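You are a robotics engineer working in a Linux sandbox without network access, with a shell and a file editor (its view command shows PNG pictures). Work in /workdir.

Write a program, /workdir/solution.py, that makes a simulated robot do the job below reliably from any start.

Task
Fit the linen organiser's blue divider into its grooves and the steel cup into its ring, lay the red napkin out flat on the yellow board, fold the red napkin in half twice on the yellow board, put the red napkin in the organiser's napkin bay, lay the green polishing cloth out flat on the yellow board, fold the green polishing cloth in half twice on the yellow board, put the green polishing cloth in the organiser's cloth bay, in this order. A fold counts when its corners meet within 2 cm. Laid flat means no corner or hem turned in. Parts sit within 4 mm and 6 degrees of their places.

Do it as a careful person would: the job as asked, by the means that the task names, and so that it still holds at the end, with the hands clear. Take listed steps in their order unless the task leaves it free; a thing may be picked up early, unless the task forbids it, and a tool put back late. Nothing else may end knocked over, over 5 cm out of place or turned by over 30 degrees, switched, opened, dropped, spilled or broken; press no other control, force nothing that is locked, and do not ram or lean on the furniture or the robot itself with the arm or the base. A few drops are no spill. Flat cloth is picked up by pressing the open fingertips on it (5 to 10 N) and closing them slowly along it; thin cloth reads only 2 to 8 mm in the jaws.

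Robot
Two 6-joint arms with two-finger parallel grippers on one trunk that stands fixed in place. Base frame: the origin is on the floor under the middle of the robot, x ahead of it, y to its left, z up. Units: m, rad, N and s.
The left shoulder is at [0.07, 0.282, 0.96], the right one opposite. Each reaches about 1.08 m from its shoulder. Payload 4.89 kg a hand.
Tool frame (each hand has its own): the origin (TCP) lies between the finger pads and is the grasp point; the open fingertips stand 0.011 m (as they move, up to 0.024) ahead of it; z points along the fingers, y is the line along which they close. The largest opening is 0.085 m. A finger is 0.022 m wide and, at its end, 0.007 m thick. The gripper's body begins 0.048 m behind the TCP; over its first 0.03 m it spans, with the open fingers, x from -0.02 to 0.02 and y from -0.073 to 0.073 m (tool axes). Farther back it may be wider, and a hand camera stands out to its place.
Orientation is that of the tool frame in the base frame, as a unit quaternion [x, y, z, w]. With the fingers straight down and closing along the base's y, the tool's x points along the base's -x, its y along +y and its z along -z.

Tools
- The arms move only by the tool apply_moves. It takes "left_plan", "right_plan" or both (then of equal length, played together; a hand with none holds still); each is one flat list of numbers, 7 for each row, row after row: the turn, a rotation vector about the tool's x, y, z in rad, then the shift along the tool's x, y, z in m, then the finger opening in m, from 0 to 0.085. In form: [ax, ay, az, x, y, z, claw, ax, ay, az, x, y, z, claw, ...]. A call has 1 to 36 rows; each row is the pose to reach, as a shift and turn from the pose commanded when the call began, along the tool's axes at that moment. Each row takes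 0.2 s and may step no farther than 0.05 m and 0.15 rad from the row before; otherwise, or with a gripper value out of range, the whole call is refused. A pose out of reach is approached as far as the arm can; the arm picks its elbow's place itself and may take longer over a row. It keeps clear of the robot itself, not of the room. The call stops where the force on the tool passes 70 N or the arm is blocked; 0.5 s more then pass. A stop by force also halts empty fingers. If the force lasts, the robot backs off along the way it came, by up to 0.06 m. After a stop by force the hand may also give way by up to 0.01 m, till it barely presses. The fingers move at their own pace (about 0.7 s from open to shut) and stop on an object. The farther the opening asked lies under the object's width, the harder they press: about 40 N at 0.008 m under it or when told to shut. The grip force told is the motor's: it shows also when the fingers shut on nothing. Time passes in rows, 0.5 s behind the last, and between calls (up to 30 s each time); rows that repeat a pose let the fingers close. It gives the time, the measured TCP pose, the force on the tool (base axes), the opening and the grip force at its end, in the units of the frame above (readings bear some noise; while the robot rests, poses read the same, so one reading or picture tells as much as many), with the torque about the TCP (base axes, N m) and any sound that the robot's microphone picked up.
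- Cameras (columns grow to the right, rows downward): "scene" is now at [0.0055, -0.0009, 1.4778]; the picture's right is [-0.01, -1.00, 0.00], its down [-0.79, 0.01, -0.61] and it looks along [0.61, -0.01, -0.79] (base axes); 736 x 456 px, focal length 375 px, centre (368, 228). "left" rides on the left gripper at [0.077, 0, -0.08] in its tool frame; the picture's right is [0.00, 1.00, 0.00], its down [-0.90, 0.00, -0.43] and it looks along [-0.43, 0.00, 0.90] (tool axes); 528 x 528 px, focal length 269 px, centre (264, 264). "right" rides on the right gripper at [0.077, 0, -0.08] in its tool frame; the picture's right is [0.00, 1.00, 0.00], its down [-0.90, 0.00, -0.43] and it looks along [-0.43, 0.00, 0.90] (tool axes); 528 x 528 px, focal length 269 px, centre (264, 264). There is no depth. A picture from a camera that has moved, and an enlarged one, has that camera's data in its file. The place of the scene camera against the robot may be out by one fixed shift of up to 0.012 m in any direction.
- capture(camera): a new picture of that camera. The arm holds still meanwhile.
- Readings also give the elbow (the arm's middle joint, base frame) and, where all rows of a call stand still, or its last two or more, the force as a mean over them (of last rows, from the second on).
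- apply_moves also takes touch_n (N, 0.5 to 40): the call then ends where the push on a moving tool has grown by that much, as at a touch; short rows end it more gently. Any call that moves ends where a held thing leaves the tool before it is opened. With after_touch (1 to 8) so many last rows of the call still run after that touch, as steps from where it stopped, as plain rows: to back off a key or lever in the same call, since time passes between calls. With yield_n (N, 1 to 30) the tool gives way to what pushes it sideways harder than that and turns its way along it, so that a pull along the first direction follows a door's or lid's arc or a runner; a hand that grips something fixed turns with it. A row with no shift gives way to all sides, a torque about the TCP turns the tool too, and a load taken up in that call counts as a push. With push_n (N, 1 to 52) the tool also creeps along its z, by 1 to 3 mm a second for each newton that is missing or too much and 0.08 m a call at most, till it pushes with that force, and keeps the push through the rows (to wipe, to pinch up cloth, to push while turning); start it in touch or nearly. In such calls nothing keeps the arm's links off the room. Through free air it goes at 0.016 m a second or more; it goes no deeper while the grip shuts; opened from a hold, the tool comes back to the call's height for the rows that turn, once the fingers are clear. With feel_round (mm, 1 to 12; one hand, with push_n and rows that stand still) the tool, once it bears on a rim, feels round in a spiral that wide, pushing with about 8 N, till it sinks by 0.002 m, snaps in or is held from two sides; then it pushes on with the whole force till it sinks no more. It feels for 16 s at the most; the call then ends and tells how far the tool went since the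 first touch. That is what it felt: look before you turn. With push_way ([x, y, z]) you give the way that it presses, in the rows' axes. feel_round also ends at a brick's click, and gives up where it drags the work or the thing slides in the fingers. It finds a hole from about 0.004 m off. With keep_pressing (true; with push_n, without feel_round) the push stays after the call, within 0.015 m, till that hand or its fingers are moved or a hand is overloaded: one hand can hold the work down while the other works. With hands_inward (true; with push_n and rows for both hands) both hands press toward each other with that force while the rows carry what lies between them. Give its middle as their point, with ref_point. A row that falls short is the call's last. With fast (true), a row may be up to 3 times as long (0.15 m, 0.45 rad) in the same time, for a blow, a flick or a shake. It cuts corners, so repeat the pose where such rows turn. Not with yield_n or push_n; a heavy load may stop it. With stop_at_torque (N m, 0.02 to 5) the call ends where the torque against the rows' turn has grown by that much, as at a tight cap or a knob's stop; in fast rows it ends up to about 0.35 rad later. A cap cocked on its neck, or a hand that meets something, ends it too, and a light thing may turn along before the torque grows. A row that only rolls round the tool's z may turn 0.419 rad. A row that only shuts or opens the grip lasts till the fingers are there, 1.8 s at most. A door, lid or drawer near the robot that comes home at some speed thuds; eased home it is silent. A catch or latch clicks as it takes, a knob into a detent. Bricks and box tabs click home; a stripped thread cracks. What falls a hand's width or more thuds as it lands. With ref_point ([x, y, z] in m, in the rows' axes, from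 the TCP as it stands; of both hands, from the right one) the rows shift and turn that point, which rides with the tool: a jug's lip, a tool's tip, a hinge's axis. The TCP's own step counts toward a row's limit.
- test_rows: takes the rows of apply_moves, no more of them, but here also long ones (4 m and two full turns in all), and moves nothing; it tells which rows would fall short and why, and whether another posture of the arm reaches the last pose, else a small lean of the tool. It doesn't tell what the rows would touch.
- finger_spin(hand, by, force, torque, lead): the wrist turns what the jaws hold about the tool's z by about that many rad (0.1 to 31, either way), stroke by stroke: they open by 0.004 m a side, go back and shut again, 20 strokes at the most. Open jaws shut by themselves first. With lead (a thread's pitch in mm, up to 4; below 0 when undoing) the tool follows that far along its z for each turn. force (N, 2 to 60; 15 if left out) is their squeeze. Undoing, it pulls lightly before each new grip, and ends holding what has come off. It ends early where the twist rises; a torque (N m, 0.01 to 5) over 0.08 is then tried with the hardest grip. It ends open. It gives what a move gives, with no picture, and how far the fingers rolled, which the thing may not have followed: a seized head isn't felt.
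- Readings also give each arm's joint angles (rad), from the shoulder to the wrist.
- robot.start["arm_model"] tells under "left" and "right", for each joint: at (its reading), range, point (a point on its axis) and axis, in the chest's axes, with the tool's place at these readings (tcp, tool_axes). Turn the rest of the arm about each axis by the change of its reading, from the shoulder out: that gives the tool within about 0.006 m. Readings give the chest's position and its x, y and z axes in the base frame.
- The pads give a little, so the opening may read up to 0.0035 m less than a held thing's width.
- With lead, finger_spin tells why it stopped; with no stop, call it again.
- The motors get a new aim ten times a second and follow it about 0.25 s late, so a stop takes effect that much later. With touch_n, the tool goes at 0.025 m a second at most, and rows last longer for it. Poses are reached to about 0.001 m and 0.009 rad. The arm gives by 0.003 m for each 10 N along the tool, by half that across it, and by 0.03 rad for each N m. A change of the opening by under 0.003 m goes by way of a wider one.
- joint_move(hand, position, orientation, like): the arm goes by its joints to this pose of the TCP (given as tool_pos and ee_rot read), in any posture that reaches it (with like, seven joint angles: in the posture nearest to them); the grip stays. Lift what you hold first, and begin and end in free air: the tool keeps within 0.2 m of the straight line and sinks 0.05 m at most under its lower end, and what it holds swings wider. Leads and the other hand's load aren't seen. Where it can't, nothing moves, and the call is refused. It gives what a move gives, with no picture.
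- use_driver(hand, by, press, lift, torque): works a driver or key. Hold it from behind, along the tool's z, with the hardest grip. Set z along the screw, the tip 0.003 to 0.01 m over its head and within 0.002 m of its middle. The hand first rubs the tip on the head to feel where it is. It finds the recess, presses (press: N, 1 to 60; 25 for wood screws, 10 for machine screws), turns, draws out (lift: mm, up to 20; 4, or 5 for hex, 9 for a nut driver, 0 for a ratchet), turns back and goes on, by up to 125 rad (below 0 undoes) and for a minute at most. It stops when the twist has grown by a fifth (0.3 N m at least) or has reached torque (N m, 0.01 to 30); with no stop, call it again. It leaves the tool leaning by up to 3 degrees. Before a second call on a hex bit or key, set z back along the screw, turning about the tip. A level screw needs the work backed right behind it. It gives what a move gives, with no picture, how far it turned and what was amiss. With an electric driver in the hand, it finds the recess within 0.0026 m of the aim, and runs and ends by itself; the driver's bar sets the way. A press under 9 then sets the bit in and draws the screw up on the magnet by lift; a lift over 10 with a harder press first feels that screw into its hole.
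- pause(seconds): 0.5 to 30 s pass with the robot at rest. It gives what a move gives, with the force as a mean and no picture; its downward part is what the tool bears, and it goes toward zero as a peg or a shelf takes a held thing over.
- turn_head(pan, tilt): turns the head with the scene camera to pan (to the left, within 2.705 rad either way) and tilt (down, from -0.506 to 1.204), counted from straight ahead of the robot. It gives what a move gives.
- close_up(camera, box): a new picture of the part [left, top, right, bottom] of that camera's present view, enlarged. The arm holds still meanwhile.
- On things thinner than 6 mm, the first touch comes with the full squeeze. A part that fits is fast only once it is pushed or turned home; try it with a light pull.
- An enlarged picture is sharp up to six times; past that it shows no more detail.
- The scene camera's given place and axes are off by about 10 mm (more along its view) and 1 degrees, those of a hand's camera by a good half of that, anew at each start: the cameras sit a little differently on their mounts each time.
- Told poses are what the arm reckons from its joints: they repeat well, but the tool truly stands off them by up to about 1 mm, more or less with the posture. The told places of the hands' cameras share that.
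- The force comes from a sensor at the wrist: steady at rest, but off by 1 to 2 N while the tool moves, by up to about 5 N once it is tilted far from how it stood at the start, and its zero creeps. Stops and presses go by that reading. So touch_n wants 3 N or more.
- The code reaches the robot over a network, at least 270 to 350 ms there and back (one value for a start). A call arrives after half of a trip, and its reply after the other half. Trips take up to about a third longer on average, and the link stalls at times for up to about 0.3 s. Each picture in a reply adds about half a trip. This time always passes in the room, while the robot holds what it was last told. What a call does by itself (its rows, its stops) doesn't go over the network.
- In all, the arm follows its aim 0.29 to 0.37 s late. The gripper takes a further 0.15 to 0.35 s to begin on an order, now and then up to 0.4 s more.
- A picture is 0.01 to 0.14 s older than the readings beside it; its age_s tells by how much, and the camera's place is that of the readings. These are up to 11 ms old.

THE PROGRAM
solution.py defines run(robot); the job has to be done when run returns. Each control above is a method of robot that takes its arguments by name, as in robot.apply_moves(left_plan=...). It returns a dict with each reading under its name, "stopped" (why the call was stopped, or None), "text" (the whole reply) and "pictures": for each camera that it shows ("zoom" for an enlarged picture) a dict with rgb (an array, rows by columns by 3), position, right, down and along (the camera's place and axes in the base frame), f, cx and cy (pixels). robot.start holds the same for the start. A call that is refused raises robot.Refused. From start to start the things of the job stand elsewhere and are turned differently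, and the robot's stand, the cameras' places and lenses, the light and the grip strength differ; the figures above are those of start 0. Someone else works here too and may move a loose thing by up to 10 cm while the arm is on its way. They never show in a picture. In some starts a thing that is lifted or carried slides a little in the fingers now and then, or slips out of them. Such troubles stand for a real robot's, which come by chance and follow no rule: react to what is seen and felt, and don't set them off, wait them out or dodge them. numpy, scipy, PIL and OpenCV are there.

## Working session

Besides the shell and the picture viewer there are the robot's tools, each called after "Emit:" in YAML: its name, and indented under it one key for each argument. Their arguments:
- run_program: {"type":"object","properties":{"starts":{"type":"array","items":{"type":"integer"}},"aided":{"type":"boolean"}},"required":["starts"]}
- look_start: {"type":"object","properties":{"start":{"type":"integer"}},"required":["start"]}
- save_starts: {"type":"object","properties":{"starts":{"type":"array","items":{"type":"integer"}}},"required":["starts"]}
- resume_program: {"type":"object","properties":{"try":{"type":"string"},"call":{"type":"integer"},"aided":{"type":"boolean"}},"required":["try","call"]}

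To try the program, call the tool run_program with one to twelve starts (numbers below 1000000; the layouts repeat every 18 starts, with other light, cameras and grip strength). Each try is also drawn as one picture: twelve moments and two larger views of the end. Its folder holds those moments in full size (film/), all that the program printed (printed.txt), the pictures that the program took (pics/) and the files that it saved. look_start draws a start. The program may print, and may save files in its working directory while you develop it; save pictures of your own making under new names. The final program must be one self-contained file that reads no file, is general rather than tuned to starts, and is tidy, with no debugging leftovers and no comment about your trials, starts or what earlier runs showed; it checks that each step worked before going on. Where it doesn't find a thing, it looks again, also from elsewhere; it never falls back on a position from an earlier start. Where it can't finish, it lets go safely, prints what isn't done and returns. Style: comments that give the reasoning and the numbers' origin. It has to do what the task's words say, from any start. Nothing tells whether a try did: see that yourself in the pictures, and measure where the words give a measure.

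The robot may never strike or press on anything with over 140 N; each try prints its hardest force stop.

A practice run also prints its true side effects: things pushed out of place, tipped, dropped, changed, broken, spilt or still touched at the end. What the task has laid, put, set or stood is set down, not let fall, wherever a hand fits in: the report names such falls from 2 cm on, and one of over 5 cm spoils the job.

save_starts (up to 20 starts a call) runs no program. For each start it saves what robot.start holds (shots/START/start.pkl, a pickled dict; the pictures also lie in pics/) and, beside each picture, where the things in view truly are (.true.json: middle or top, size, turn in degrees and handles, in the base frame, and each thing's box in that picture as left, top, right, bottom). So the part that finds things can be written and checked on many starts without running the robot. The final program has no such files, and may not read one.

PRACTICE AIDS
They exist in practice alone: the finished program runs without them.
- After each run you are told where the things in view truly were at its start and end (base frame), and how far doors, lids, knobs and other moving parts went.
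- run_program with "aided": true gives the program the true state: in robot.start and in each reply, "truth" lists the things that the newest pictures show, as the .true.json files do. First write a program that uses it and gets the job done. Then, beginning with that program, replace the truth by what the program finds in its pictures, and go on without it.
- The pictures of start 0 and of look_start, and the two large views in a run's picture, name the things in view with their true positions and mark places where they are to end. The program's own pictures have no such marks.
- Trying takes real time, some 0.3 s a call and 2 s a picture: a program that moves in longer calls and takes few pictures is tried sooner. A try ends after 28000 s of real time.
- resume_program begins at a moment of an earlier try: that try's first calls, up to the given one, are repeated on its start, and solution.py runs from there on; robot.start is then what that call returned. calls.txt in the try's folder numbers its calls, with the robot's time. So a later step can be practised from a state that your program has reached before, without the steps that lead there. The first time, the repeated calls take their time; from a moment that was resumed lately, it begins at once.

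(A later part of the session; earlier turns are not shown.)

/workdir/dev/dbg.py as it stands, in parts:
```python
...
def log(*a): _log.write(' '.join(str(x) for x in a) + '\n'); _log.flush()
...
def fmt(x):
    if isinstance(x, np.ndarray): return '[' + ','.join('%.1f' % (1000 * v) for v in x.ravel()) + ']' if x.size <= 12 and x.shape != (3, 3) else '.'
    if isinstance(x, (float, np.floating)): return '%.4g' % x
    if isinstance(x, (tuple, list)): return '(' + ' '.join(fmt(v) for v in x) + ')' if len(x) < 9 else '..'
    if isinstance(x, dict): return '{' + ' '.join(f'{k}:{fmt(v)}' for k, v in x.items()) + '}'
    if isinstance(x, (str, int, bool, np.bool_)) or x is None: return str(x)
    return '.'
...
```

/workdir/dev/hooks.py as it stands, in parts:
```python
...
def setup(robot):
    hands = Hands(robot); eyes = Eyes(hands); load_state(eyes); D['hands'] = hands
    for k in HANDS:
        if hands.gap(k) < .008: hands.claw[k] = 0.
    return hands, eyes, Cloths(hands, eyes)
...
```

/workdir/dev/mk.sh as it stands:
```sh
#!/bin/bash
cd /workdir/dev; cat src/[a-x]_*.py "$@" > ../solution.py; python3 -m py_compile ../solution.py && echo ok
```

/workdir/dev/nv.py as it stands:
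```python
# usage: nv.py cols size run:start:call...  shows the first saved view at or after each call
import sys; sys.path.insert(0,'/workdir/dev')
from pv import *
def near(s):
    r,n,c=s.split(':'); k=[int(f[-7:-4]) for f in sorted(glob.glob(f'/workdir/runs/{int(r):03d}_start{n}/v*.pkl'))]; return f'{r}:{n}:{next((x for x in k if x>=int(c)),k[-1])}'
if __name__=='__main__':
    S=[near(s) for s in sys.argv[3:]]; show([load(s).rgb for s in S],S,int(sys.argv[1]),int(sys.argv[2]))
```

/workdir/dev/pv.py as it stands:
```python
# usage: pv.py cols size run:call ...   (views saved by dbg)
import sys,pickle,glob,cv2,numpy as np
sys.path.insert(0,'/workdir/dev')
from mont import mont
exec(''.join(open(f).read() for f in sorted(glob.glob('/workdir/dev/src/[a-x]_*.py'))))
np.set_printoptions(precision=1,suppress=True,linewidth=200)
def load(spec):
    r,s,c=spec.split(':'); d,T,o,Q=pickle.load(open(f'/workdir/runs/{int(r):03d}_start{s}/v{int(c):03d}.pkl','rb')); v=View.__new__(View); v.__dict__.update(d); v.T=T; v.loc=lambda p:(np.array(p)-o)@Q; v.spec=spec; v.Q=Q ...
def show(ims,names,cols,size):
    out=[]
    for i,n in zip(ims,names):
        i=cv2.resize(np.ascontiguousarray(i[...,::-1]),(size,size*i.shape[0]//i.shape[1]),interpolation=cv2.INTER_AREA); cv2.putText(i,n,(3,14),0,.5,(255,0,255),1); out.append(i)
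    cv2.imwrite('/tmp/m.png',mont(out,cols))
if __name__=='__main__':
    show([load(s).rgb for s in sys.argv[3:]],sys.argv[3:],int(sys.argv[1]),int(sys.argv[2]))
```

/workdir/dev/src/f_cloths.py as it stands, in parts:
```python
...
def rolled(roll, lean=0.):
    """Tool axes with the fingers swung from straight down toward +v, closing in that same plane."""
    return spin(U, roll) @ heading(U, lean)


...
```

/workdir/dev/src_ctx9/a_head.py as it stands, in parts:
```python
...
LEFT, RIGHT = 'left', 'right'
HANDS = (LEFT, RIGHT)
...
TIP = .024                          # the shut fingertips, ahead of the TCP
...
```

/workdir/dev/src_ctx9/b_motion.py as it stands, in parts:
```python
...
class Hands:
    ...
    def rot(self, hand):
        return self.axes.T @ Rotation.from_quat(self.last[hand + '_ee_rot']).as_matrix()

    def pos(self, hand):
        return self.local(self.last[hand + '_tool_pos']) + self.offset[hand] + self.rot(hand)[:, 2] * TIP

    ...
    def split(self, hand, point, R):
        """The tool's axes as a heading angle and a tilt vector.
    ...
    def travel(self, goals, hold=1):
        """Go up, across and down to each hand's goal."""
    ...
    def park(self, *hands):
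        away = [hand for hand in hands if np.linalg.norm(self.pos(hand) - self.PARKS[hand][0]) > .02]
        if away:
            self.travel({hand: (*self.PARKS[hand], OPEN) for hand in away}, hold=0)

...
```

Emit:
run_program:
  starts: [180,196,185,193,190,184]
  aided: true

```text
start 180: the program ran to its end; ended at 73 s after 35 calls; force stops 0; side effects: none; picture: runs/068_start180/film.png
truly, at the start (base frame, m): divider middle [0.856, 0.049, 0.773], turned -47.0 degrees; straw cup middle [0.77, 0.16, 0.775], turned 129.0 degrees; red napkin middle [0.476, 0.061, 0.739], its own corners [[0.304, 0.094, 0.717], [0.448, -0.091, 0.698], [0.644, 0.02, 0.747], [0.512, 0.231, 0.741]], 100% lying open; yellow board top [0.721, -0.081, 0.744], turned -45.0 degrees; organiser's napkin bay top [0.87, -0.3, 0.745], turned -45.0 degrees; green polishing cloth middle [0.612, 0.219, 0.739], its own corners [[0.43, 0.203, 0.715], [0.611, 0.035, 0.745], [0.792, 0.225, 0.741], [0.616, 0.388, 0.709]], 100% lying open; organiser's cloth bay top [0.993, -0.177, 0.745], turned -45.0 degrees; measure leaflet middle [0.956, 0.459, 0.873], turned 45.0 degrees
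truly, at the end (base frame, m): divider middle [0.856, 0.049, 0.773], turned -47.0 degrees; straw cup middle [0.77, 0.16, 0.775], turned 129.0 degrees; red napkin middle [0.462, 0.05, 0.742], its own corners [[0.303, 0.082, 0.737], [0.465, -0.107, 0.72], [0.629, 0.069, 0.741], [0.414, 0.186, 0.734]], 84% lying open; yellow board top [0.721, -0.081, 0.744], turned -45.0 degrees; organiser's napkin bay top [0.87, -0.3, 0.745], turned -45.0 degrees; green polishing cloth middle [0.612, 0.219, 0.738], its own corners [[0.433, 0.2, 0.711], [0.609, 0.035, 0.743], [0.792, 0.225, 0.741], [0.616, 0.388, 0.709]], 100% lying open; organiser's cloth bay top [0.993, -0.177, 0.745], turned -45.0 degrees; divider rest middle [0.856, 0.049, 0.75], turned -47.0 degrees; linen organiser middle [0.91, -0.217, 0.757], turned -45.0 degrees

start 196: the program ran to its end; ended at 69 s after 36 calls; force stops 0; side effects: none; picture: runs/068_start196/film.png
truly, at the start (base frame, m): divider middle [0.761, 0.025, 0.773], turned -43.0 degrees; straw cup middle [0.657, 0.113, 0.775], turned 131.0 degrees; red napkin middle [0.361, 0.035, 0.739], its own corners [[0.179, 0.032, 0.733], [0.358, -0.141, 0.731], [0.534, 0.035, 0.741], [0.358, 0.208, 0.73]], 100% lying open; yellow board top [0.615, -0.116, 0.744], turned -45.0 degrees; organiser's napkin bay top [0.764, -0.335, 0.745], turned -45.0 degrees; green polishing cloth middle [0.511, 0.171, 0.741], its own corners [[0.32, 0.162, 0.739], [0.511, -0.013, 0.747], [0.692, 0.177, 0.741], [0.503, 0.351, 0.73]], 100% lying open; organiser's cloth bay top [0.887, -0.212, 0.745], turned -45.0 degrees; linen organiser middle [0.804, -0.253, 0.757], turned -45.0 degrees; divider rest middle [0.761, 0.025, 0.75], turned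 -43.0 degrees
truly, at the end (base frame, m): divider middle [0.761, 0.025, 0.773], turned -43.0 degrees; straw cup middle [0.657, 0.113, 0.775], turned 131.0 degrees; red napkin middle [0.361, 0.035, 0.739], its own corners [[0.179, 0.032, 0.733], [0.358, -0.141, 0.731], [0.534, 0.035, 0.741], [0.358, 0.208, 0.73]], 100% lying open; yellow board top [0.615, -0.116, 0.744], turned -45.0 degrees; organiser's napkin bay top [0.764, -0.335, 0.745], turned -45.0 degrees; green polishing cloth middle [0.511, 0.171, 0.741], its own corners [[0.32, 0.162, 0.739], [0.511, -0.013, 0.747], [0.692, 0.177, 0.741], [0.503, 0.351, 0.73]], 100% lying open; organiser's cloth bay top [0.887, -0.212, 0.745], turned -45.0 degrees; linen organiser middle [0.804, -0.253, 0.757], turned -45.0 degrees

start 185: the program ran to its end; ended at 111 s after 54 calls; force stops 0; side effects: none; picture: runs/068_start185/film.png
truly, at the start (base frame, m): divider middle [0.833, -0.058, 0.773], turned -44.0 degrees; straw cup middle [0.792, 0.057, 0.775], turned -61.0 degrees; red napkin middle [0.436, -0.057, 0.739], its own corners [[0.256, -0.037, 0.73], [0.433, -0.208, 0.694], [0.607, -0.079, 0.748], [0.452, 0.116, 0.741]], 100% lying open; yellow board top [0.686, -0.187, 0.744], turned -45.0 degrees; organiser's napkin bay top [0.834, -0.406, 0.745], turned -45.0 degrees; green polishing cloth middle [0.574, 0.106, 0.74], its own corners [[0.385, 0.086, 0.733], [0.585, -0.077, 0.747], [0.754, 0.123, 0.741], [0.567, 0.275, 0.708]], 100% lying open; organiser's cloth bay top [0.957, -0.283, 0.745], turned -45.0 degrees; linen organiser middle [0.875, -0.324, 0.757], turned -45.0 degrees
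truly, at the end (base frame, m): divider middle [0.833, -0.058, 0.773], turned -44.0 degrees; straw cup middle [0.792, 0.057, 0.775], turned -61.0 degrees; red napkin middle [0.448, -0.052, 0.741], its own corners [[0.268, -0.048, 0.735], [0.443, -0.224, 0.729], [0.613, -0.068, 0.748], [0.453, 0.121, 0.741]], 100% lying open; yellow board top [0.686, -0.187, 0.744], turned -45.0 degrees; organiser's napkin bay top [0.834, -0.406, 0.745], turned -45.0 degrees; green polishing cloth middle [0.574, 0.107, 0.74], its own corners [[0.386, 0.087, 0.732], [0.584, -0.076, 0.746], [0.754, 0.123, 0.741], [0.567, 0.275, 0.708]], 100% lying open; organiser's cloth bay top [0.957, -0.283, 0.745], turned -45.0 degrees; linen organiser middle [0.875, -0.324, 0.757], turned -45.0 degrees

start 193: the program ran to its end; ended at 87 s after 42 calls; force stops 0; side effects: none; picture: runs/068_start193/film.png
truly, at the start (base frame, m): divider middle [0.826, 0.169, 0.773], turned -39.0 degrees; straw cup middle [0.732, 0.253, 0.775], turned 137.0 degrees; red napkin middle [0.433, 0.167, 0.739], its own corners [[0.251, 0.179, 0.734], [0.425, 0.002, 0.71], [0.605, 0.154, 0.746], [0.443, 0.341, 0.738]], 100% lying open; yellow board top [0.686, 0.025, 0.744], turned -45.0 degrees; organiser's napkin bay top [0.834, -0.194, 0.745], turned -45.0 degrees; green polishing cloth middle [0.593, 0.34, 0.739], its own corners [[0.408, 0.34, 0.721], [0.581, 0.156, 0.742], [0.774, 0.335, 0.741], [0.595, 0.504, 0.705]], 100% lying open; organiser's cloth bay top [0.957, -0.071, 0.745], turned -45.0 degrees; linen organiser middle [0.875, -0.111, 0.757], turned -45.0 degrees
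truly, at the end (base frame, m): divider middle [0.826, 0.169, 0.773], turned -39.0 degrees; straw cup middle [0.732, 0.253, 0.775], turned 137.0 degrees; red napkin middle [0.437, 0.17, 0.74], its own corners [[0.257, 0.173, 0.735], [0.43, -0.003, 0.728], [0.605, 0.157, 0.745], [0.443, 0.342, 0.738]], 100% lying open; yellow board top [0.686, 0.025, 0.744], turned -45.0 degrees; organiser's napkin bay top [0.834, -0.194, 0.745], turned -45.0 degrees; green polishing cloth middle [0.593, 0.34, 0.739], its own corners [[0.409, 0.34, 0.719], [0.58, 0.157, 0.742], [0.774, 0.335, 0.741], [0.596, 0.504, 0.705]], 100% lying open; organiser's cloth bay top [0.957, -0.071, 0.745], turned -45.0 degrees; linen organiser middle [0.875, -0.111, 0.757], turned -45.0 degrees

start 190: the program ran to its end; ended at 103 s after 48 calls; force stops 0; side effects: none; picture: runs/068_start190/film.png
truly, at the start (base frame, m): divider middle [0.873, 0.197, 0.773], turned -35.0 degrees; straw cup middle [0.781, 0.291, 0.775], turned 131.0 degrees; red napkin middle [0.486, 0.181, 0.74], its own corners [[0.324, 0.174, 0.699], [0.504, 0.006, 0.732], [0.657, 0.204, 0.747], [0.459, 0.354, 0.74]], 100% lying open; yellow board top [0.721, 0.061, 0.744], turned -45.0 degrees; organiser's napkin bay top [0.87, -0.158, 0.745], turned -45.0 degrees; green polishing cloth middle [0.616, 0.353, 0.74], its own corners [[0.426, 0.345, 0.734], [0.615, 0.169, 0.746], [0.797, 0.359, 0.741], [0.61, 0.532, 0.724]], 100% lying open; organiser's cloth bay top [0.993, -0.035, 0.745], turned -45.0 degrees; linen organiser middle [0.91, -0.076, 0.757], turned -45.0 degrees; divider rest middle [0.873, 0.197, 0.75], turned -35.0 degrees
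truly, at the end (base frame, m): divider middle [0.873, 0.197, 0.773], turned -35.0 degrees; straw cup middle [0.781, 0.291, 0.775], turned 131.0 degrees; red napkin middle [0.489, 0.19, 0.741], its own corners [[0.313, 0.184, 0.727], [0.494, 0.015, 0.734], [0.659, 0.203, 0.747], [0.461, 0.353, 0.74]], 98% lying open; yellow board top [0.721, 0.061, 0.744], turned -45.0 degrees; organiser's napkin bay top [0.87, -0.158, 0.745], turned -45.0 degrees; green polishing cloth middle [0.616, 0.353, 0.74], its own corners [[0.426, 0.344, 0.735], [0.616, 0.17, 0.746], [0.797, 0.359, 0.741], [0.61, 0.532, 0.724]], 100% lying open; organiser's cloth bay top [0.993, -0.035, 0.745], turned -45.0 degrees; linen organiser middle [0.91, -0.076, 0.757], turned -45.0 degrees

start 184: the program ran to its end; ended at 87 s after 42 calls; force stops 0; side effects: none; picture: runs/068_start184/film.png
truly, at the start (base frame, m): divider middle [0.794, 0.06, 0.773], turned -46.0 degrees; straw cup middle [0.697, 0.147, 0.775], turned 146.0 degrees; red napkin middle [0.44, 0.053, 0.741], its own corners [[0.257, 0.052, 0.741], [0.434, -0.124, 0.74], [0.614, 0.053, 0.745], [0.437, 0.228, 0.741]], 100% lying open; yellow board top [0.651, -0.081, 0.744], turned -45.0 degrees; organiser's napkin bay top [0.799, -0.3, 0.745], turned -45.0 degrees; green polishing cloth middle [0.549, 0.229, 0.739], its own corners [[0.387, 0.23, 0.69], [0.514, 0.048, 0.741], [0.727, 0.202, 0.741], [0.571, 0.402, 0.718]], 99% lying open; organiser's cloth bay top [0.922, -0.177, 0.745], turned -45.0 degrees; divider rest middle [0.794, 0.06, 0.75], turned -46.0 degrees
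truly, at the end (base frame, m): divider middle [0.794, 0.06, 0.773], turned -46.0 degrees; straw cup middle [0.697, 0.147, 0.775], turned 146.0 degrees; red napkin middle [0.422, 0.035, 0.74], its own corners [[0.246, 0.04, 0.719], [0.425, -0.131, 0.714], [0.595, 0.034, 0.745], [0.42, 0.21, 0.741]], 100% lying open; yellow board top [0.651, -0.081, 0.744], turned -45.0 degrees; organiser's napkin bay top [0.799, -0.3, 0.745], turned -45.0 degrees; green polishing cloth middle [0.549, 0.229, 0.738], its own corners [[0.388, 0.229, 0.689], [0.513, 0.048, 0.741], [0.727, 0.202, 0.741], [0.571, 0.402, 0.718]], 99% lying open; organiser's cloth bay top [0.922, -0.177, 0.745], turned -45.0 degrees; linen organiser middle [0.84, -0.217, 0.757], turned -45.0 degrees
```

```bash
cd /workdir && for s in 180 196 185 184; do echo == $s; cut -c1-170 runs/068_start$s/log.txt | grep -v '^  File\|^    [a-z]' | tail -22; done; ls runs/068_start196/v*; python3 dev/nv.py 3 400 68:180:10 68:180:20 68:196:10 68:185:12 68:185:20 68:184:20
```

```text
== 180
     seen -406,-166 -173,-180 -124,19 -378,4
  c11 slide -418,-170,-21 -180,-202,-38 -138,27,5 -384,49,-3 top 12
  c17 slide -417,-173,-11 -173,-203,-31 -150,34,2 -387,29,-3 top 12
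  c23 slide -415,-177,-8 -168,-202,-27 -158,39,-3 -390,11,-4 top 13
  c29 slide -413,-177,-6 -165,-199,-27 -166,41,-3 -402,-13,-9 top 14
  c35 slide -411,-180,-7 -163,-200,-24 -172,41,-3 -406,-28,-10 top 15
RES red flat c35 152 298 top 15
RES ^^^^^
<run_path>.Unfinished: the red cloth's hem would not come to the table's edge

== 196
     c21 TEXT left hand out of reach, approached as far as the arm can: row 1 (row 1: the arm would meet the robot's body; short by 0.01 m and 0.0 rad)
     c22 TEXT left hand out of reach, approached as far as the arm can: row 1 (row 1: the arm would meet the robot's body; short by 0.008 m and 0.0 rad)
     c25 TEXT left hand out of reach, approached as far as the arm can: row 3 (row 3: the arm would meet the robot's body; short by 0.008 m and 0.0 rad)
  c25 draw_out -413,-203,-11 -164,-199,-13 -164,50,-3 -411,48,-14 top 0
  c25 scoop -413,-203,-11 -164,-199,-13 -164,50,-3 -411,48,-14 top 0
  47 c25 scoop left -0.378 0.35 -> False
     seen -402,-197 -169,-188 -162,0 -402,-10
  55 c29 bring_to_edge red -> (-0.168 {left:-0.378 right:-0.193})
     c30 TEXT left hand out of reach, approached as far as the arm can: row 16 (row 16: the arm would meet the robot's body; short by 0.003 m and 0.052 rad)
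     c31 TEXT left hand out of reach, approached as far as the arm can: row 3 (row 3: the arm would meet the robot's body; short by 0.021 m and 0.0 rad)
     c32 TEXT left hand out of reach, approached as far as the arm can: row 1 (row 1: the arm would meet the robot's body; short by 0.008 m and 0.0 rad)
     c33 TEXT left hand out of reach, approached as far as the arm can: row 1 (row 1: the arm would meet the robot's body; short by 0.008 m and 0.0 rad)
     c36 TEXT left hand out of reach, approached as far as the arm can: row 3 (row 3: the arm would meet the robot's body; short by 0.007 m and 0.0 rad)
  c36 draw_out -413,-203,-11 -164,-199,-13 -164,50,-3 -411,48,-14 top 0
  c36 scoop -413,-203,-11 -164,-199,-13 -164,50,-3 -411,48,-14 top 0
  69 c36 scoop left -0.378 0.35 -> False
RES red flat c36 247 349 top 0
RES tion.py", line 1277, in w
         ~^^^^^^^^^^^^^^
                         ~~~~~~~~~~^^^^^^^^
<run_path>.Unfinished: the red cloth could not be taken by its corners

== 185
     c39 TEXT left hand out of reach, approached as far as the arm can: row 1 (row 1: the arm would meet the robot's body; short by 0.009 m and 0.0 rad)
     c40 TEXT left hand out of reach, approached as far as the arm can: row 1 (row 1: the arm would meet the robot's body; short by 0.005 m and 0.0 rad)
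     c43 TEXT left hand out of reach, approached as far as the arm can: row 4 (row 4: the arm would meet the robot's body; short by 0.008 m and 0.0 rad)
  c43 draw_out -394,-196,-9 -146,-197,-15 -136,33,4 -382,54,-3 top 18
  c43 scoop -394,-196,-9 -146,-197,-15 -136,33,4 -382,54,-3 top 18
  87 c43 scoop left -0.378 0.35 -> False
     seen -392,-190 -150,-184 -132,31 -379,-9
  95 c47 bring_to_edge red -> (-0.148 {left:-0.378 right:-0.173})
     c48 TEXT left hand out of reach, approached as far as the arm can: row 19 (row 19: the arm would meet the robot's body; short by 0.037 m and 0.0 rad)
     c49 TEXT left hand out of reach, approached as far as the arm can: row 6 (row 6: the arm would meet the robot's body; short by 0.037 m and 0.0 rad)
     c50 TEXT left hand out of reach, approached as far as the arm can: row 1 (row 1: the arm would meet the robot's body; short by 0.008 m and 0.0 rad)
     c51 TEXT left hand out of reach, approached as far as the arm can: row 1 (row 1: the arm would meet the robot's body; short by 0.006 m and 0.0 rad)
     c54 TEXT left hand out of reach, approached as far as the arm can: row 4 (row 4: the arm would meet the robot's body; short by 0.008 m and 0.0 rad)
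  c54 draw_out -394,-196,-9 -146,-197,-15 -136,33,4 -382,54,-3 top 18
  c54 scoop -394,-196,-9 -146,-197,-15 -136,33,4 -382,54,-3 top 18
 111 c54 scoop left -0.378 0.35 -> False
RES red flat c54 232 345 top 18
RES tion.py", line 1277, in w
         ~^^^^^^^^^^^^^^
                         ~~~~~~~~~~^^^^^^^^
<run_path>.Unfinished: the red cloth could not be taken by its corners

== 184
     c25 TEXT left hand out of reach, approached as far as the arm can: row 17 (row 17: the arm would meet the robot's body; short by 0.007 m and 0.0 rad)
     c26 TEXT left hand out of reach, approached as far as the arm can: row 4 (row 4: the arm would meet the robot's body; short by 0.039 m and 0.0 rad)
     c27 TEXT left hand out of reach, approached as far as the arm can: row 1 (row 1: the arm would meet the robot's body; short by 0.01 m and 0.0 rad)
     c28 TEXT left hand out of reach, approached as far as the arm can: row 1 (row 1: the arm would meet the robot's body; short by 0.007 m and 0.0 rad)
  c31 draw_out -372,-200,-24 -124,-195,-29 -120,42,2 -368,43,-2 top 3
  c31 scoop -372,-200,-24 -124,-195,-29 -120,42,2 -368,43,-2 top 3
  63 c31 scoop left -0.361 0.35 -> False
     seen -372,-179 -127,-178 -119,41 -366,30
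  72 c35 bring_to_edge red -> (-0.131 {left:-0.361 right:-0.156})
     c36 TEXT left hand out of reach, approached as far as the arm can: row 17 (row 17: the arm would meet the robot's body; short by 0.007 m and 0.0 rad)
     c37 TEXT left hand out of reach, approached as far as the arm can: row 3 (row 3: the arm would meet the robot's body; short by 0.004 m and 0.0 rad)
     c38 TEXT left hand out of reach, approached as far as the arm can: row 1 (row 1: the arm would meet the robot's body; short by 0.008 m and 0.0 rad)
     c39 TEXT left hand out of reach, approached as far as the arm can: row 1 (row 1: the arm would meet the robot's body; short by 0.008 m and 0.0 rad)
  c42 draw_out -372,-200,-24 -124,-195,-29 -120,42,2 -368,43,-2 top 3
  c42 scoop -372,-200,-24 -124,-195,-29 -120,42,2 -368,43,-2 top 3
  87 c42 scoop left -0.361 0.35 -> False
RES red flat c42 239 342 top 3
RES tion.py", line 1277, in w
         ~^^^^^^^^^^^^^^
                         ~~~~~~~~~~^^^^^^^^
<run_path>.Unfinished: the red cloth could not be taken by its corners

runs/068_start196/v003.pkl
runs/068_start196/v005.pkl
runs/068_start196/v007.pkl
runs/068_start196/v016.pkl
runs/068_start196/v018.pkl
runs/068_start196/v027.pkl
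runs/068_start196/v029.pkl
```

View /tmp/m.png

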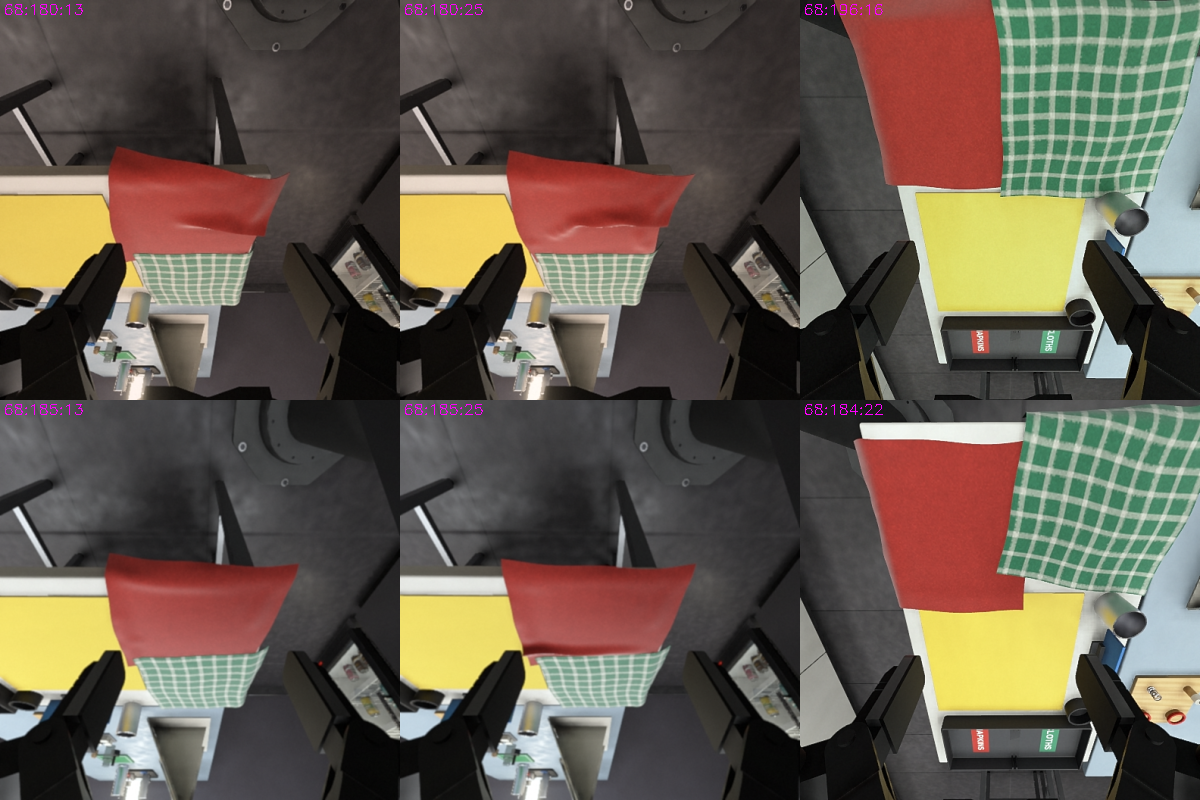

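```bash
cd /workdir; for s in 185 192; do echo == $s; awk '/RES red bay/{f=1} f' runs/067_start$s/log.txt | cut -c1-150 | head -24; done; for s in 188 196 193; do echo == $s; awk '/RES parts/{f=1} f' runs/067_start$s/log.txt | cut -c1-150 | grep -v seen | head -16; done
```

```text
== 185
RES red bay c190 15 -3,4 -4,4 0,-3 8,-5 top 30
     seen -412,-30 -153,-3 -158,263 -393,258
  c197 slide -406,33,-48 -180,9,-3 -152,269,-3 -400,279,-37 top 1
     seen -399,23 -181,0 -142,261 -414,250
  c204 slide -412,43,-28 -164,12,-3 -124,260,-3 -379,299,-14 top 7
 518 c204 arch [-152.0,147.0,0.0] -0.1501 -> None
     seen -406,29 -165,4 -128,258 -391,257
  c211 slide -303,-119,-3 -154,-70,-3 -47,71,10 -284,144,-3 top 40
 542 c211 zip_over [-272.5,137.0,0.0] -0.1468 -> None
     seen -312,-126 -131,-110 -42,76 -292,142
  c218 slide -242,-101,-1 -157,-67,-2 -6,68,5 -245,122,-3 top 40
 563 c218 zip_over [-194.2,-4.5,0.0] [] -0.4493 -> None
     seen -250,-111 -80,-110 -3,73 -250,123
  c225 slide 0,-192,-5 54,-101,1 111,103,11 -114,44,1 top 37
     seen -11,-203 143,-104 111,110 -114,42
  c231 slide -3,-189,-4 33,-86,1 124,99,2 -119,46,1 top 33
     seen -15,-200 130,-98 120,102 -119,45
  c237 slide -53,-151,1 9,-63,1 136,101,8 -109,103,1 top 33
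     seen -65,-162 99,-95 133,109 -108,102
  c243 slide -55,-152,1 8,-64,1 136,102,8 -109,103,1 top 33
     seen -66,-162 97,-98 135,109 -109,102
  c249 slide -62,-149,1 8,-64,1 137,102,9 -107,107,1 top 32
RES gre flat c249 110 206 top 32
PRINT Stopped: the green cloth would not lie flat on the board. Not done: lay out the green cloth, fold the green cloth, fold again the green cloth, p
== 192
RES red bay c214 13 0,2 -5,3 -2,-2 7,-4 top 31
     seen -403,4 -134,12 -127,267 -392,266
  c223 slide -290,-135,-3 -33,-92,1 -112,158,1 -292,128,-3 top 26
 599 c223 zip_over [-264.0,137.2,0.0] [] -0.02795 -> None
     seen -298,-144 -35,-91 -108,153 -300,126
  c230 slide -118,-101,1 139,-145,1 154,117,1 -41,150,1 top 27
     seen -119,-102 138,-145 154,114 -52,150
  c236 slide -116,-134,1 145,-138,1 123,123,1 -77,126,1 top 29
     seen -116,-135 144,-138 124,121 -80,122
RES gre flat c238 200 345 top 29
PRINT Stopped: the green cloth would not lie flat on the board. Not done: lay out the green cloth, fold the green cloth, fold again the green cloth, p
== 188
RES parts c110
  c117 slide -410,-173,-27 -171,-190,-4 -153,61,-3 -400,77,-7 top 0
  c123 slide -401,-194,-58 -155,-192,-11 -197,50,-3 -402,9,-52 top 4
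  c129 slide -355,-185,-93 -124,-182,-5 -197,44,-3 -411,-34,-40 top 4
 317 c129 arch [-152.0,-147.0,0.0] 0.1747 -> None
  c135 slide -340,-187,-107 -118,-175,-3 -197,37,-3 -413,-53,-35 top 7
 336 c135 arch [-152.0,-147.0,0.0] 0.3123 -> None
  c141 slide -330,-188,-125 -109,-189,-16 -201,25,-3 -413,-75,-35 top 5
 356 c141 arch [-152.0,-147.0,0.0] 0.3602 -> None
  c149 slide -276,-192,-109 -39,-190,-60 -79,1,2 -313,-40,-3 top 8
 383 c149 zip_over [-274.8,-101.5,0.0] 0.3855 -> None
  c156 slide -107,-185,-94 132,-188,-86 139,-22,2 -107,-21,1 top 3
  c162 slide -107,-183,-3 138,-173,-3 138,68,2 -106,68,1 top 4
  c168 slide -104,-151,1 140,-140,1 140,102,2 -106,99,1 top 4
  c174 slide -109,-137,1 137,-130,1 140,111,2 -105,113,1 top 4
RES red flat c174 241 343 top 4
== 196
RES parts c111
  c118 slide -413,-203,-11 -164,-199,-13 -164,50,-3 -411,48,-15 top 0
  c124 slide -391,-185,-74 -150,-193,-23 -197,42,-3 -405,-8,-50 top 1
  c130 slide -356,-185,-103 -122,-183,-18 -195,33,-3 -413,-44,-37 top 3
 308 c130 arch [-152.0,-147.0,0.0] 0.1836 -> None
  c136 slide -338,-186,-122 -110,-184,-25 -196,24,-3 -414,-67,-32 top 4
 325 c136 arch [-152.0,-147.0,0.0] 0.2885 -> None
  c144 slide -275,-187,-112 -37,-185,-61 -86,5,1 -316,-42,-3 top 11
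 352 c144 zip_over [-273.0,-102.3,0.0] 0.3413 -> None
  c151 slide -127,-178,-83 116,-191,-93 141,-25,1 -105,-7,1 top 5
  c157 slide -141,-188,-5 103,-193,-47 147,19,1 -98,57,1 top 5
  c163 slide -127,-161,0 118,-186,-5 151,60,1 -96,87,1 top 5
  c169 slide -126,-132,1 118,-161,-1 154,84,1 -92,115,1 top 5
  c175 slide -127,-127,1 118,-157,0 155,87,1 -90,119,1 top 5
RES red flat c175 246 346 top 5
PRINT Stopped: the red cloth would not lie flat on the board. Not done: lay out the red cloth, fold the red cloth, fold again the red cloth, put away 
== 193
RES parts c111
  c120 slide -390,-188,-84 -147,-193,-40 -188,27,-3 -409,-16,-41 top 1
  c126 slide -349,-189,-119 -117,-186,-32 -191,18,-2 -414,-62,-32 top 7
 315 c126 arch [-152.0,-147.0,0.0] 0.1647 -> None
  c132 slide -322,-188,-142 -102,-179,-26 -199,9,-3 -414,-95,-30 top 8
 335 c132 arch [-152.0,-147.0,0.0] 0.29 -> None
  c140 slide -286,-191,-126 -53,-187,-96 -73,-24,1 -316,-57,-3 top 4
 362 c140 zip_over [-275.5,-107.8,0.0] 0.3976 -> None
  c147 slide -98,-190,-133 143,-184,-115 137,-46,1 -111,-60,1 top 5
RES red flat c152 113 236 top -722
PRINT Stopped: the red cloth was not found. Not done: lay out the red cloth, fold the red cloth, fold again the red cloth, put away the red cloth, lay
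```

```bash
cd /workdir && cat > dev/x21.py <<'E'
def test(hands, hand, goals):
    R0 = hands.rot(hand); tcp = hands.pos(hand) - R0[:, 2] * TIP; rows = []
    for point, R in goals: rows += [*Rotation.from_matrix(R0.T @ R).as_rotvec(), *(np.array(point) - R[:, 2] * TIP - tcp) @ R0, .06]
    return hands.robot.test_rows(**{hand + '_plan': [float(x) for x in rows]})
def run(robot):
    hands, eyes, cl = setup(robot); e = -.177
    try:
        hands.park(*HANDS)
        hands.travel({LEFT: (np.array([-.33, -.05, .15]), rolled(.3, -.2), .06)})
        for tag, pose in (('parkedR', (np.array([.14, -.25, .15]), rolled(.9, -.3), .06)), ('scoopR', (np.array([-.16, e - .02, .03]), rolled(1., -.65), .06))):
            hands.travel({RIGHT: pose}); log('RES', tag, fmt(hands.pos(RIGHT)))
            for u in (-.38, -.34):
                for roll in (.7, .85, 1.):
                    out = []
                    for lean in (0, -.25, -.5, -.75):
                        r = test(hands, LEFT, [((u, e - .04, .0), rolled(roll, lean))]); t = r['text']
                        if not D.get('x'): D['x'] = 1; log(list(r), t[:600])
                        m = re.search(r'row 1: ([^;]*); short by ([\d.]+) m and ([\d.]+)', t)
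                        out.append('%14s' % ('%s %s/%s' % (m[1].split()[-1][:5], m[2], m[3]) if m else 'ok'))
                    log('RES', u, roll, *out)
    except Exception: log('RES', traceback.format_exc()[-400:])
E
dev/mk.sh dbg.py hooks.py x21.py
```

```text
ok
```

Emit:
run_program:
  starts: [196,185,179]

```text
start 196: the program ran to its end; ended at 26 s after 52 calls; force stops 0; side effects: none; picture: runs/069_start196/film.png
truly, at the start (base frame, m): divider middle [0.761, 0.025, 0.773], turned -43.0 degrees; straw cup middle [0.657, 0.113, 0.775], turned 131.0 degrees; red napkin middle [0.361, 0.035, 0.739], its own corners [[0.179, 0.032, 0.733], [0.358, -0.141, 0.731], [0.534, 0.035, 0.741], [0.358, 0.208, 0.73]], 100% lying open; yellow board top [0.615, -0.116, 0.744], turned -45.0 degrees; organiser's napkin bay top [0.764, -0.335, 0.745], turned -45.0 degrees; green polishing cloth middle [0.511, 0.171, 0.741], its own corners [[0.32, 0.162, 0.739], [0.511, -0.013, 0.747], [0.692, 0.177, 0.741], [0.503, 0.351, 0.73]], 100% lying open; organiser's cloth bay top [0.887, -0.212, 0.745], turned -45.0 degrees; linen organiser middle [0.804, -0.253, 0.757], turned -45.0 degrees; divider rest middle [0.761, 0.025, 0.75], turned -43.0 degrees
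truly, at the end (base frame, m): divider middle [0.761, 0.025, 0.773], turned -43.0 degrees; straw cup middle [0.657, 0.113, 0.775], turned 131.0 degrees; red napkin middle [0.361, 0.035, 0.739], its own corners [[0.179, 0.032, 0.733], [0.358, -0.141, 0.731], [0.534, 0.035, 0.741], [0.358, 0.208, 0.73]], 100% lying open; yellow board top [0.615, -0.116, 0.744], turned -45.0 degrees; organiser's napkin bay top [0.764, -0.335, 0.745], turned -45.0 degrees; green polishing cloth middle [0.511, 0.171, 0.741], its own corners [[0.32, 0.162, 0.739], [0.511, -0.013, 0.747], [0.692, 0.177, 0.741], [0.503, 0.351, 0.73]], 100% lying open; organiser's cloth bay top [0.887, -0.212, 0.745], turned -45.0 degrees; divider rest middle [0.761, 0.025, 0.75], turned -43.0 degrees

start 185: the program ran to its end; ended at 27 s after 52 calls; force stops 0; side effects: none; picture: runs/069_start185/film.png
truly, at the start (base frame, m): divider middle [0.833, -0.058, 0.773], turned -44.0 degrees; straw cup middle [0.792, 0.057, 0.775], turned -61.0 degrees; red napkin middle [0.436, -0.057, 0.739], its own corners [[0.256, -0.037, 0.73], [0.433, -0.208, 0.694], [0.607, -0.079, 0.748], [0.452, 0.116, 0.741]], 100% lying open; yellow board top [0.686, -0.187, 0.744], turned -45.0 degrees; organiser's napkin bay top [0.834, -0.406, 0.745], turned -45.0 degrees; green polishing cloth middle [0.574, 0.106, 0.74], its own corners [[0.385, 0.086, 0.733], [0.585, -0.077, 0.747], [0.754, 0.123, 0.741], [0.567, 0.275, 0.708]], 100% lying open; organiser's cloth bay top [0.957, -0.283, 0.745], turned -45.0 degrees; linen organiser middle [0.875, -0.324, 0.757], turned -45.0 degrees
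truly, at the end (base frame, m): divider middle [0.833, -0.058, 0.773], turned -44.0 degrees; straw cup middle [0.792, 0.057, 0.775], turned -61.0 degrees; red napkin middle [0.436, -0.057, 0.739], its own corners [[0.256, -0.037, 0.73], [0.433, -0.208, 0.694], [0.607, -0.079, 0.748], [0.452, 0.116, 0.741]], 100% lying open; yellow board top [0.686, -0.187, 0.744], turned -45.0 degrees; organiser's napkin bay top [0.834, -0.406, 0.745], turned -45.0 degrees; green polishing cloth middle [0.574, 0.106, 0.74], its own corners [[0.385, 0.086, 0.733], [0.585, -0.077, 0.747], [0.754, 0.123, 0.741], [0.567, 0.275, 0.708]], 100% lying open; organiser's cloth bay top [0.957, -0.283, 0.745], turned -45.0 degrees; divider rest middle [0.833, -0.058, 0.75], turned -44.0 degrees

start 179: the program ran to its end; ended at 31 s after 52 calls; force stops 0; side effects: none; picture: runs/069_start179/film.png
truly, at the start (base frame, m): divider middle [0.798, 0.194, 0.773], turned -47.0 degrees; straw cup middle [0.711, 0.286, 0.775], turned 142.0 degrees; red napkin middle [0.392, 0.211, 0.739], its own corners [[0.22, 0.205, 0.712], [0.387, 0.042, 0.718], [0.565, 0.206, 0.741], [0.395, 0.385, 0.732]], 100% lying open; yellow board top [0.651, 0.061, 0.744], turned -45.0 degrees; organiser's napkin bay top [0.799, -0.158, 0.745], turned -45.0 degrees; green polishing cloth middle [0.551, 0.351, 0.741], its own corners [[0.361, 0.326, 0.742], [0.567, 0.167, 0.747], [0.73, 0.373, 0.741], [0.532, 0.524, 0.717]], 100% lying open; organiser's cloth bay top [0.922, -0.035, 0.745], turned -45.0 degrees; divider rest middle [0.798, 0.194, 0.75], turned -47.0 degrees; linen organiser middle [0.84, -0.076, 0.757], turned -45.0 degrees; measure leaflet middle [0.885, 0.6, 0.873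], turned 45.0 degrees; valve spring middle [0.933, 0.24, 0.763], turned 135.0 degrees
truly, at the end (base frame, m): divider middle [0.798, 0.194, 0.773], turned -47.0 degrees; straw cup middle [0.711, 0.286, 0.775], turned 142.0 degrees; red napkin middle [0.392, 0.211, 0.739], its own corners [[0.22, 0.205, 0.712], [0.387, 0.042, 0.718], [0.565, 0.206, 0.741], [0.395, 0.385, 0.732]], 100% lying open; yellow board top [0.651, 0.061, 0.744], turned -45.0 degrees; organiser's napkin bay top [0.799, -0.158, 0.745], turned -45.0 degrees; green polishing cloth middle [0.551, 0.351, 0.741], its own corners [[0.361, 0.326, 0.742], [0.567, 0.167, 0.747], [0.73, 0.373, 0.741], [0.532, 0.524, 0.717]], 100% lying open; organiser's cloth bay top [0.922, -0.035, 0.745], turned -45.0 degrees; divider rest middle [0.798, 0.194, 0.75], turned -47.0 degrees
```

```bash
cd /workdir; for s in 196 185 179; do echo == $s; grep -v TEXT runs/069_start$s/log.txt | cut -c1-400; done
```

```text
== 196
RES parkedR [140.6,-249.6,150.2]
['stopped', 'text', 'left hand would fall short', 'pictures'] left hand would fall short: row 1 (row 1: the arm would meet the robot's body; short by 0.061 m and 0.105 rad; no clear posture reaches the last pose from here)
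RES -0.38 0.7 body 0.061/0.105 body 0.052/0.087 body 0.039/0.087 arm 0.012/0.035
RES -0.38 0.85 body 0.068/0.175 body 0.059/0.122 arm 0.045/0.122 arm 0.035/0.105
RES -0.38 1.0 body 0.077/0.227 body 0.067/0.192 arm 0.063/0.192 arm 0.057/0.192
RES -0.34 0.7 body 0.041/0.07 body 0.026/0.052 arm 0.035/0.07             ok
RES -0.34 0.85 body 0.05/0.122 arm 0.043/0.105 arm 0.058/0.157 arm 0.027/0.087
RES -0.34 1.0 body 0.062/0.175 arm 0.063/0.192 arm 0.075/0.227 arm 0.057/0.209
RES scoopR [-160.9,-197.6,29.6]
RES -0.38 0.7 body 0.061/0.105 body 0.052/0.087 body 0.037/0.07 body 0.01/0.035
RES -0.38 0.85 body 0.068/0.175 body 0.059/0.122 arm 0.054/0.14 body 0.01/0.035
RES -0.38 1.0 body 0.077/0.227 arm 0.067/0.192 arm 0.073/0.227 arm 0.008/0.035
RES -0.34 0.7 body 0.041/0.07 arm 0.039/0.07 arm 0.035/0.07 arm 0.02/0.052
RES -0.34 0.85 body 0.05/0.122 arm 0.062/0.14 arm 0.059/0.157 arm 0.032/0.105
RES -0.34 1.0 body 0.062/0.175 arm 0.08/0.227 arm 0.077/0.244 arm 0.044/0.157
== 185
RES parkedR [140.0,-250.3,150.8]
['stopped', 'text', 'left hand would fall short', 'pictures'] left hand would fall short: row 1 (row 1: the arm would meet the other arm; short by 0.016 m and 0.035 rad; no clear posture reaches the last pose from here; it does with the tool turned by [-0.192, 0.192, 0.0] rad about the base axes)
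RES -0.38 0.7 arm 0.016/0.035 arm 0.052/0.087 arm 0.037/0.07             ok
RES -0.38 0.85 arm 0.055/0.14 arm 0.076/0.175 arm 0.063/0.157             ok
RES -0.38 1.0 arm 0.082/0.227 arm 0.094/0.262 arm 0.084/0.262 arm 0.018/0.07
RES -0.34 0.7 arm 0.048/0.087 arm 0.054/0.105             ok             ok
RES -0.34 0.85 arm 0.073/0.192 arm 0.076/0.175 arm 0.043/0.122             ok
RES -0.34 1.0 arm 0.092/0.279 arm 0.093/0.279 arm 0.069/0.209             ok
RES scoopR [-160.3,-197.5,29.1]
RES -0.38 0.7 arm 0.047/0.087 arm 0.054/0.105 arm 0.01/0.017             ok
RES -0.38 0.85 arm 0.075/0.192 arm 0.076/0.175 arm 0.045/0.122             ok
RES -0.38 1.0 arm 0.094/0.279 arm 0.094/0.262 arm 0.069/0.209             ok
RES -0.34 0.7 arm 0.056/0.105 arm 0.05/0.087             ok arm 0.02/0.052
RES -0.34 0.85 arm 0.079/0.192 arm 0.073/0.157 arm 0.024/0.07 arm 0.033/0.105
RES -0.34 1.0 arm 0.097/0.279 arm 0.09/0.262 arm 0.045/0.14 arm 0.044/0.157
== 179
RES parkedR [139.6,-249.7,149.6]
['stopped', 'text', 'left hand would fall short', 'pictures'] left hand would fall short: row 1 (row 1: the arm would meet the robot's body; short by 0.031 m and 0.052 rad; no clear posture reaches the last pose from here; it does with the tool turned by [-0.07, 0.454, 0.244] rad about the base axes)
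RES -0.38 0.7 body 0.031/0.052 body 0.013/0.017             ok             ok
RES -0.38 0.85 body 0.043/0.105 body 0.018/0.035             ok             ok
RES -0.38 1.0 body 0.048/0.14 body 0.021/0.07             ok             ok
RES -0.34 0.7             ok             ok             ok             ok
RES -0.34 0.85 body 0.006/0.017             ok             ok             ok
RES -0.34 1.0 body 0.012/0.035             ok             ok             ok
RES scoopR [-160.2,-196.9,29.7]
RES -0.38 0.7 body 0.031/0.052 body 0.013/0.017             ok             ok
RES -0.38 0.85 body 0.043/0.105 body 0.018/0.035             ok             ok
RES -0.38 1.0 body 0.048/0.14 body 0.021/0.07             ok             ok
RES -0.34 0.7             ok             ok             ok arm 0.02/0.052
RES -0.34 0.85 body 0.004/0.017             ok             ok arm 0.033/0.105
RES -0.34 1.0 body 0.012/0.035             ok             ok arm 0.044/0.157
```

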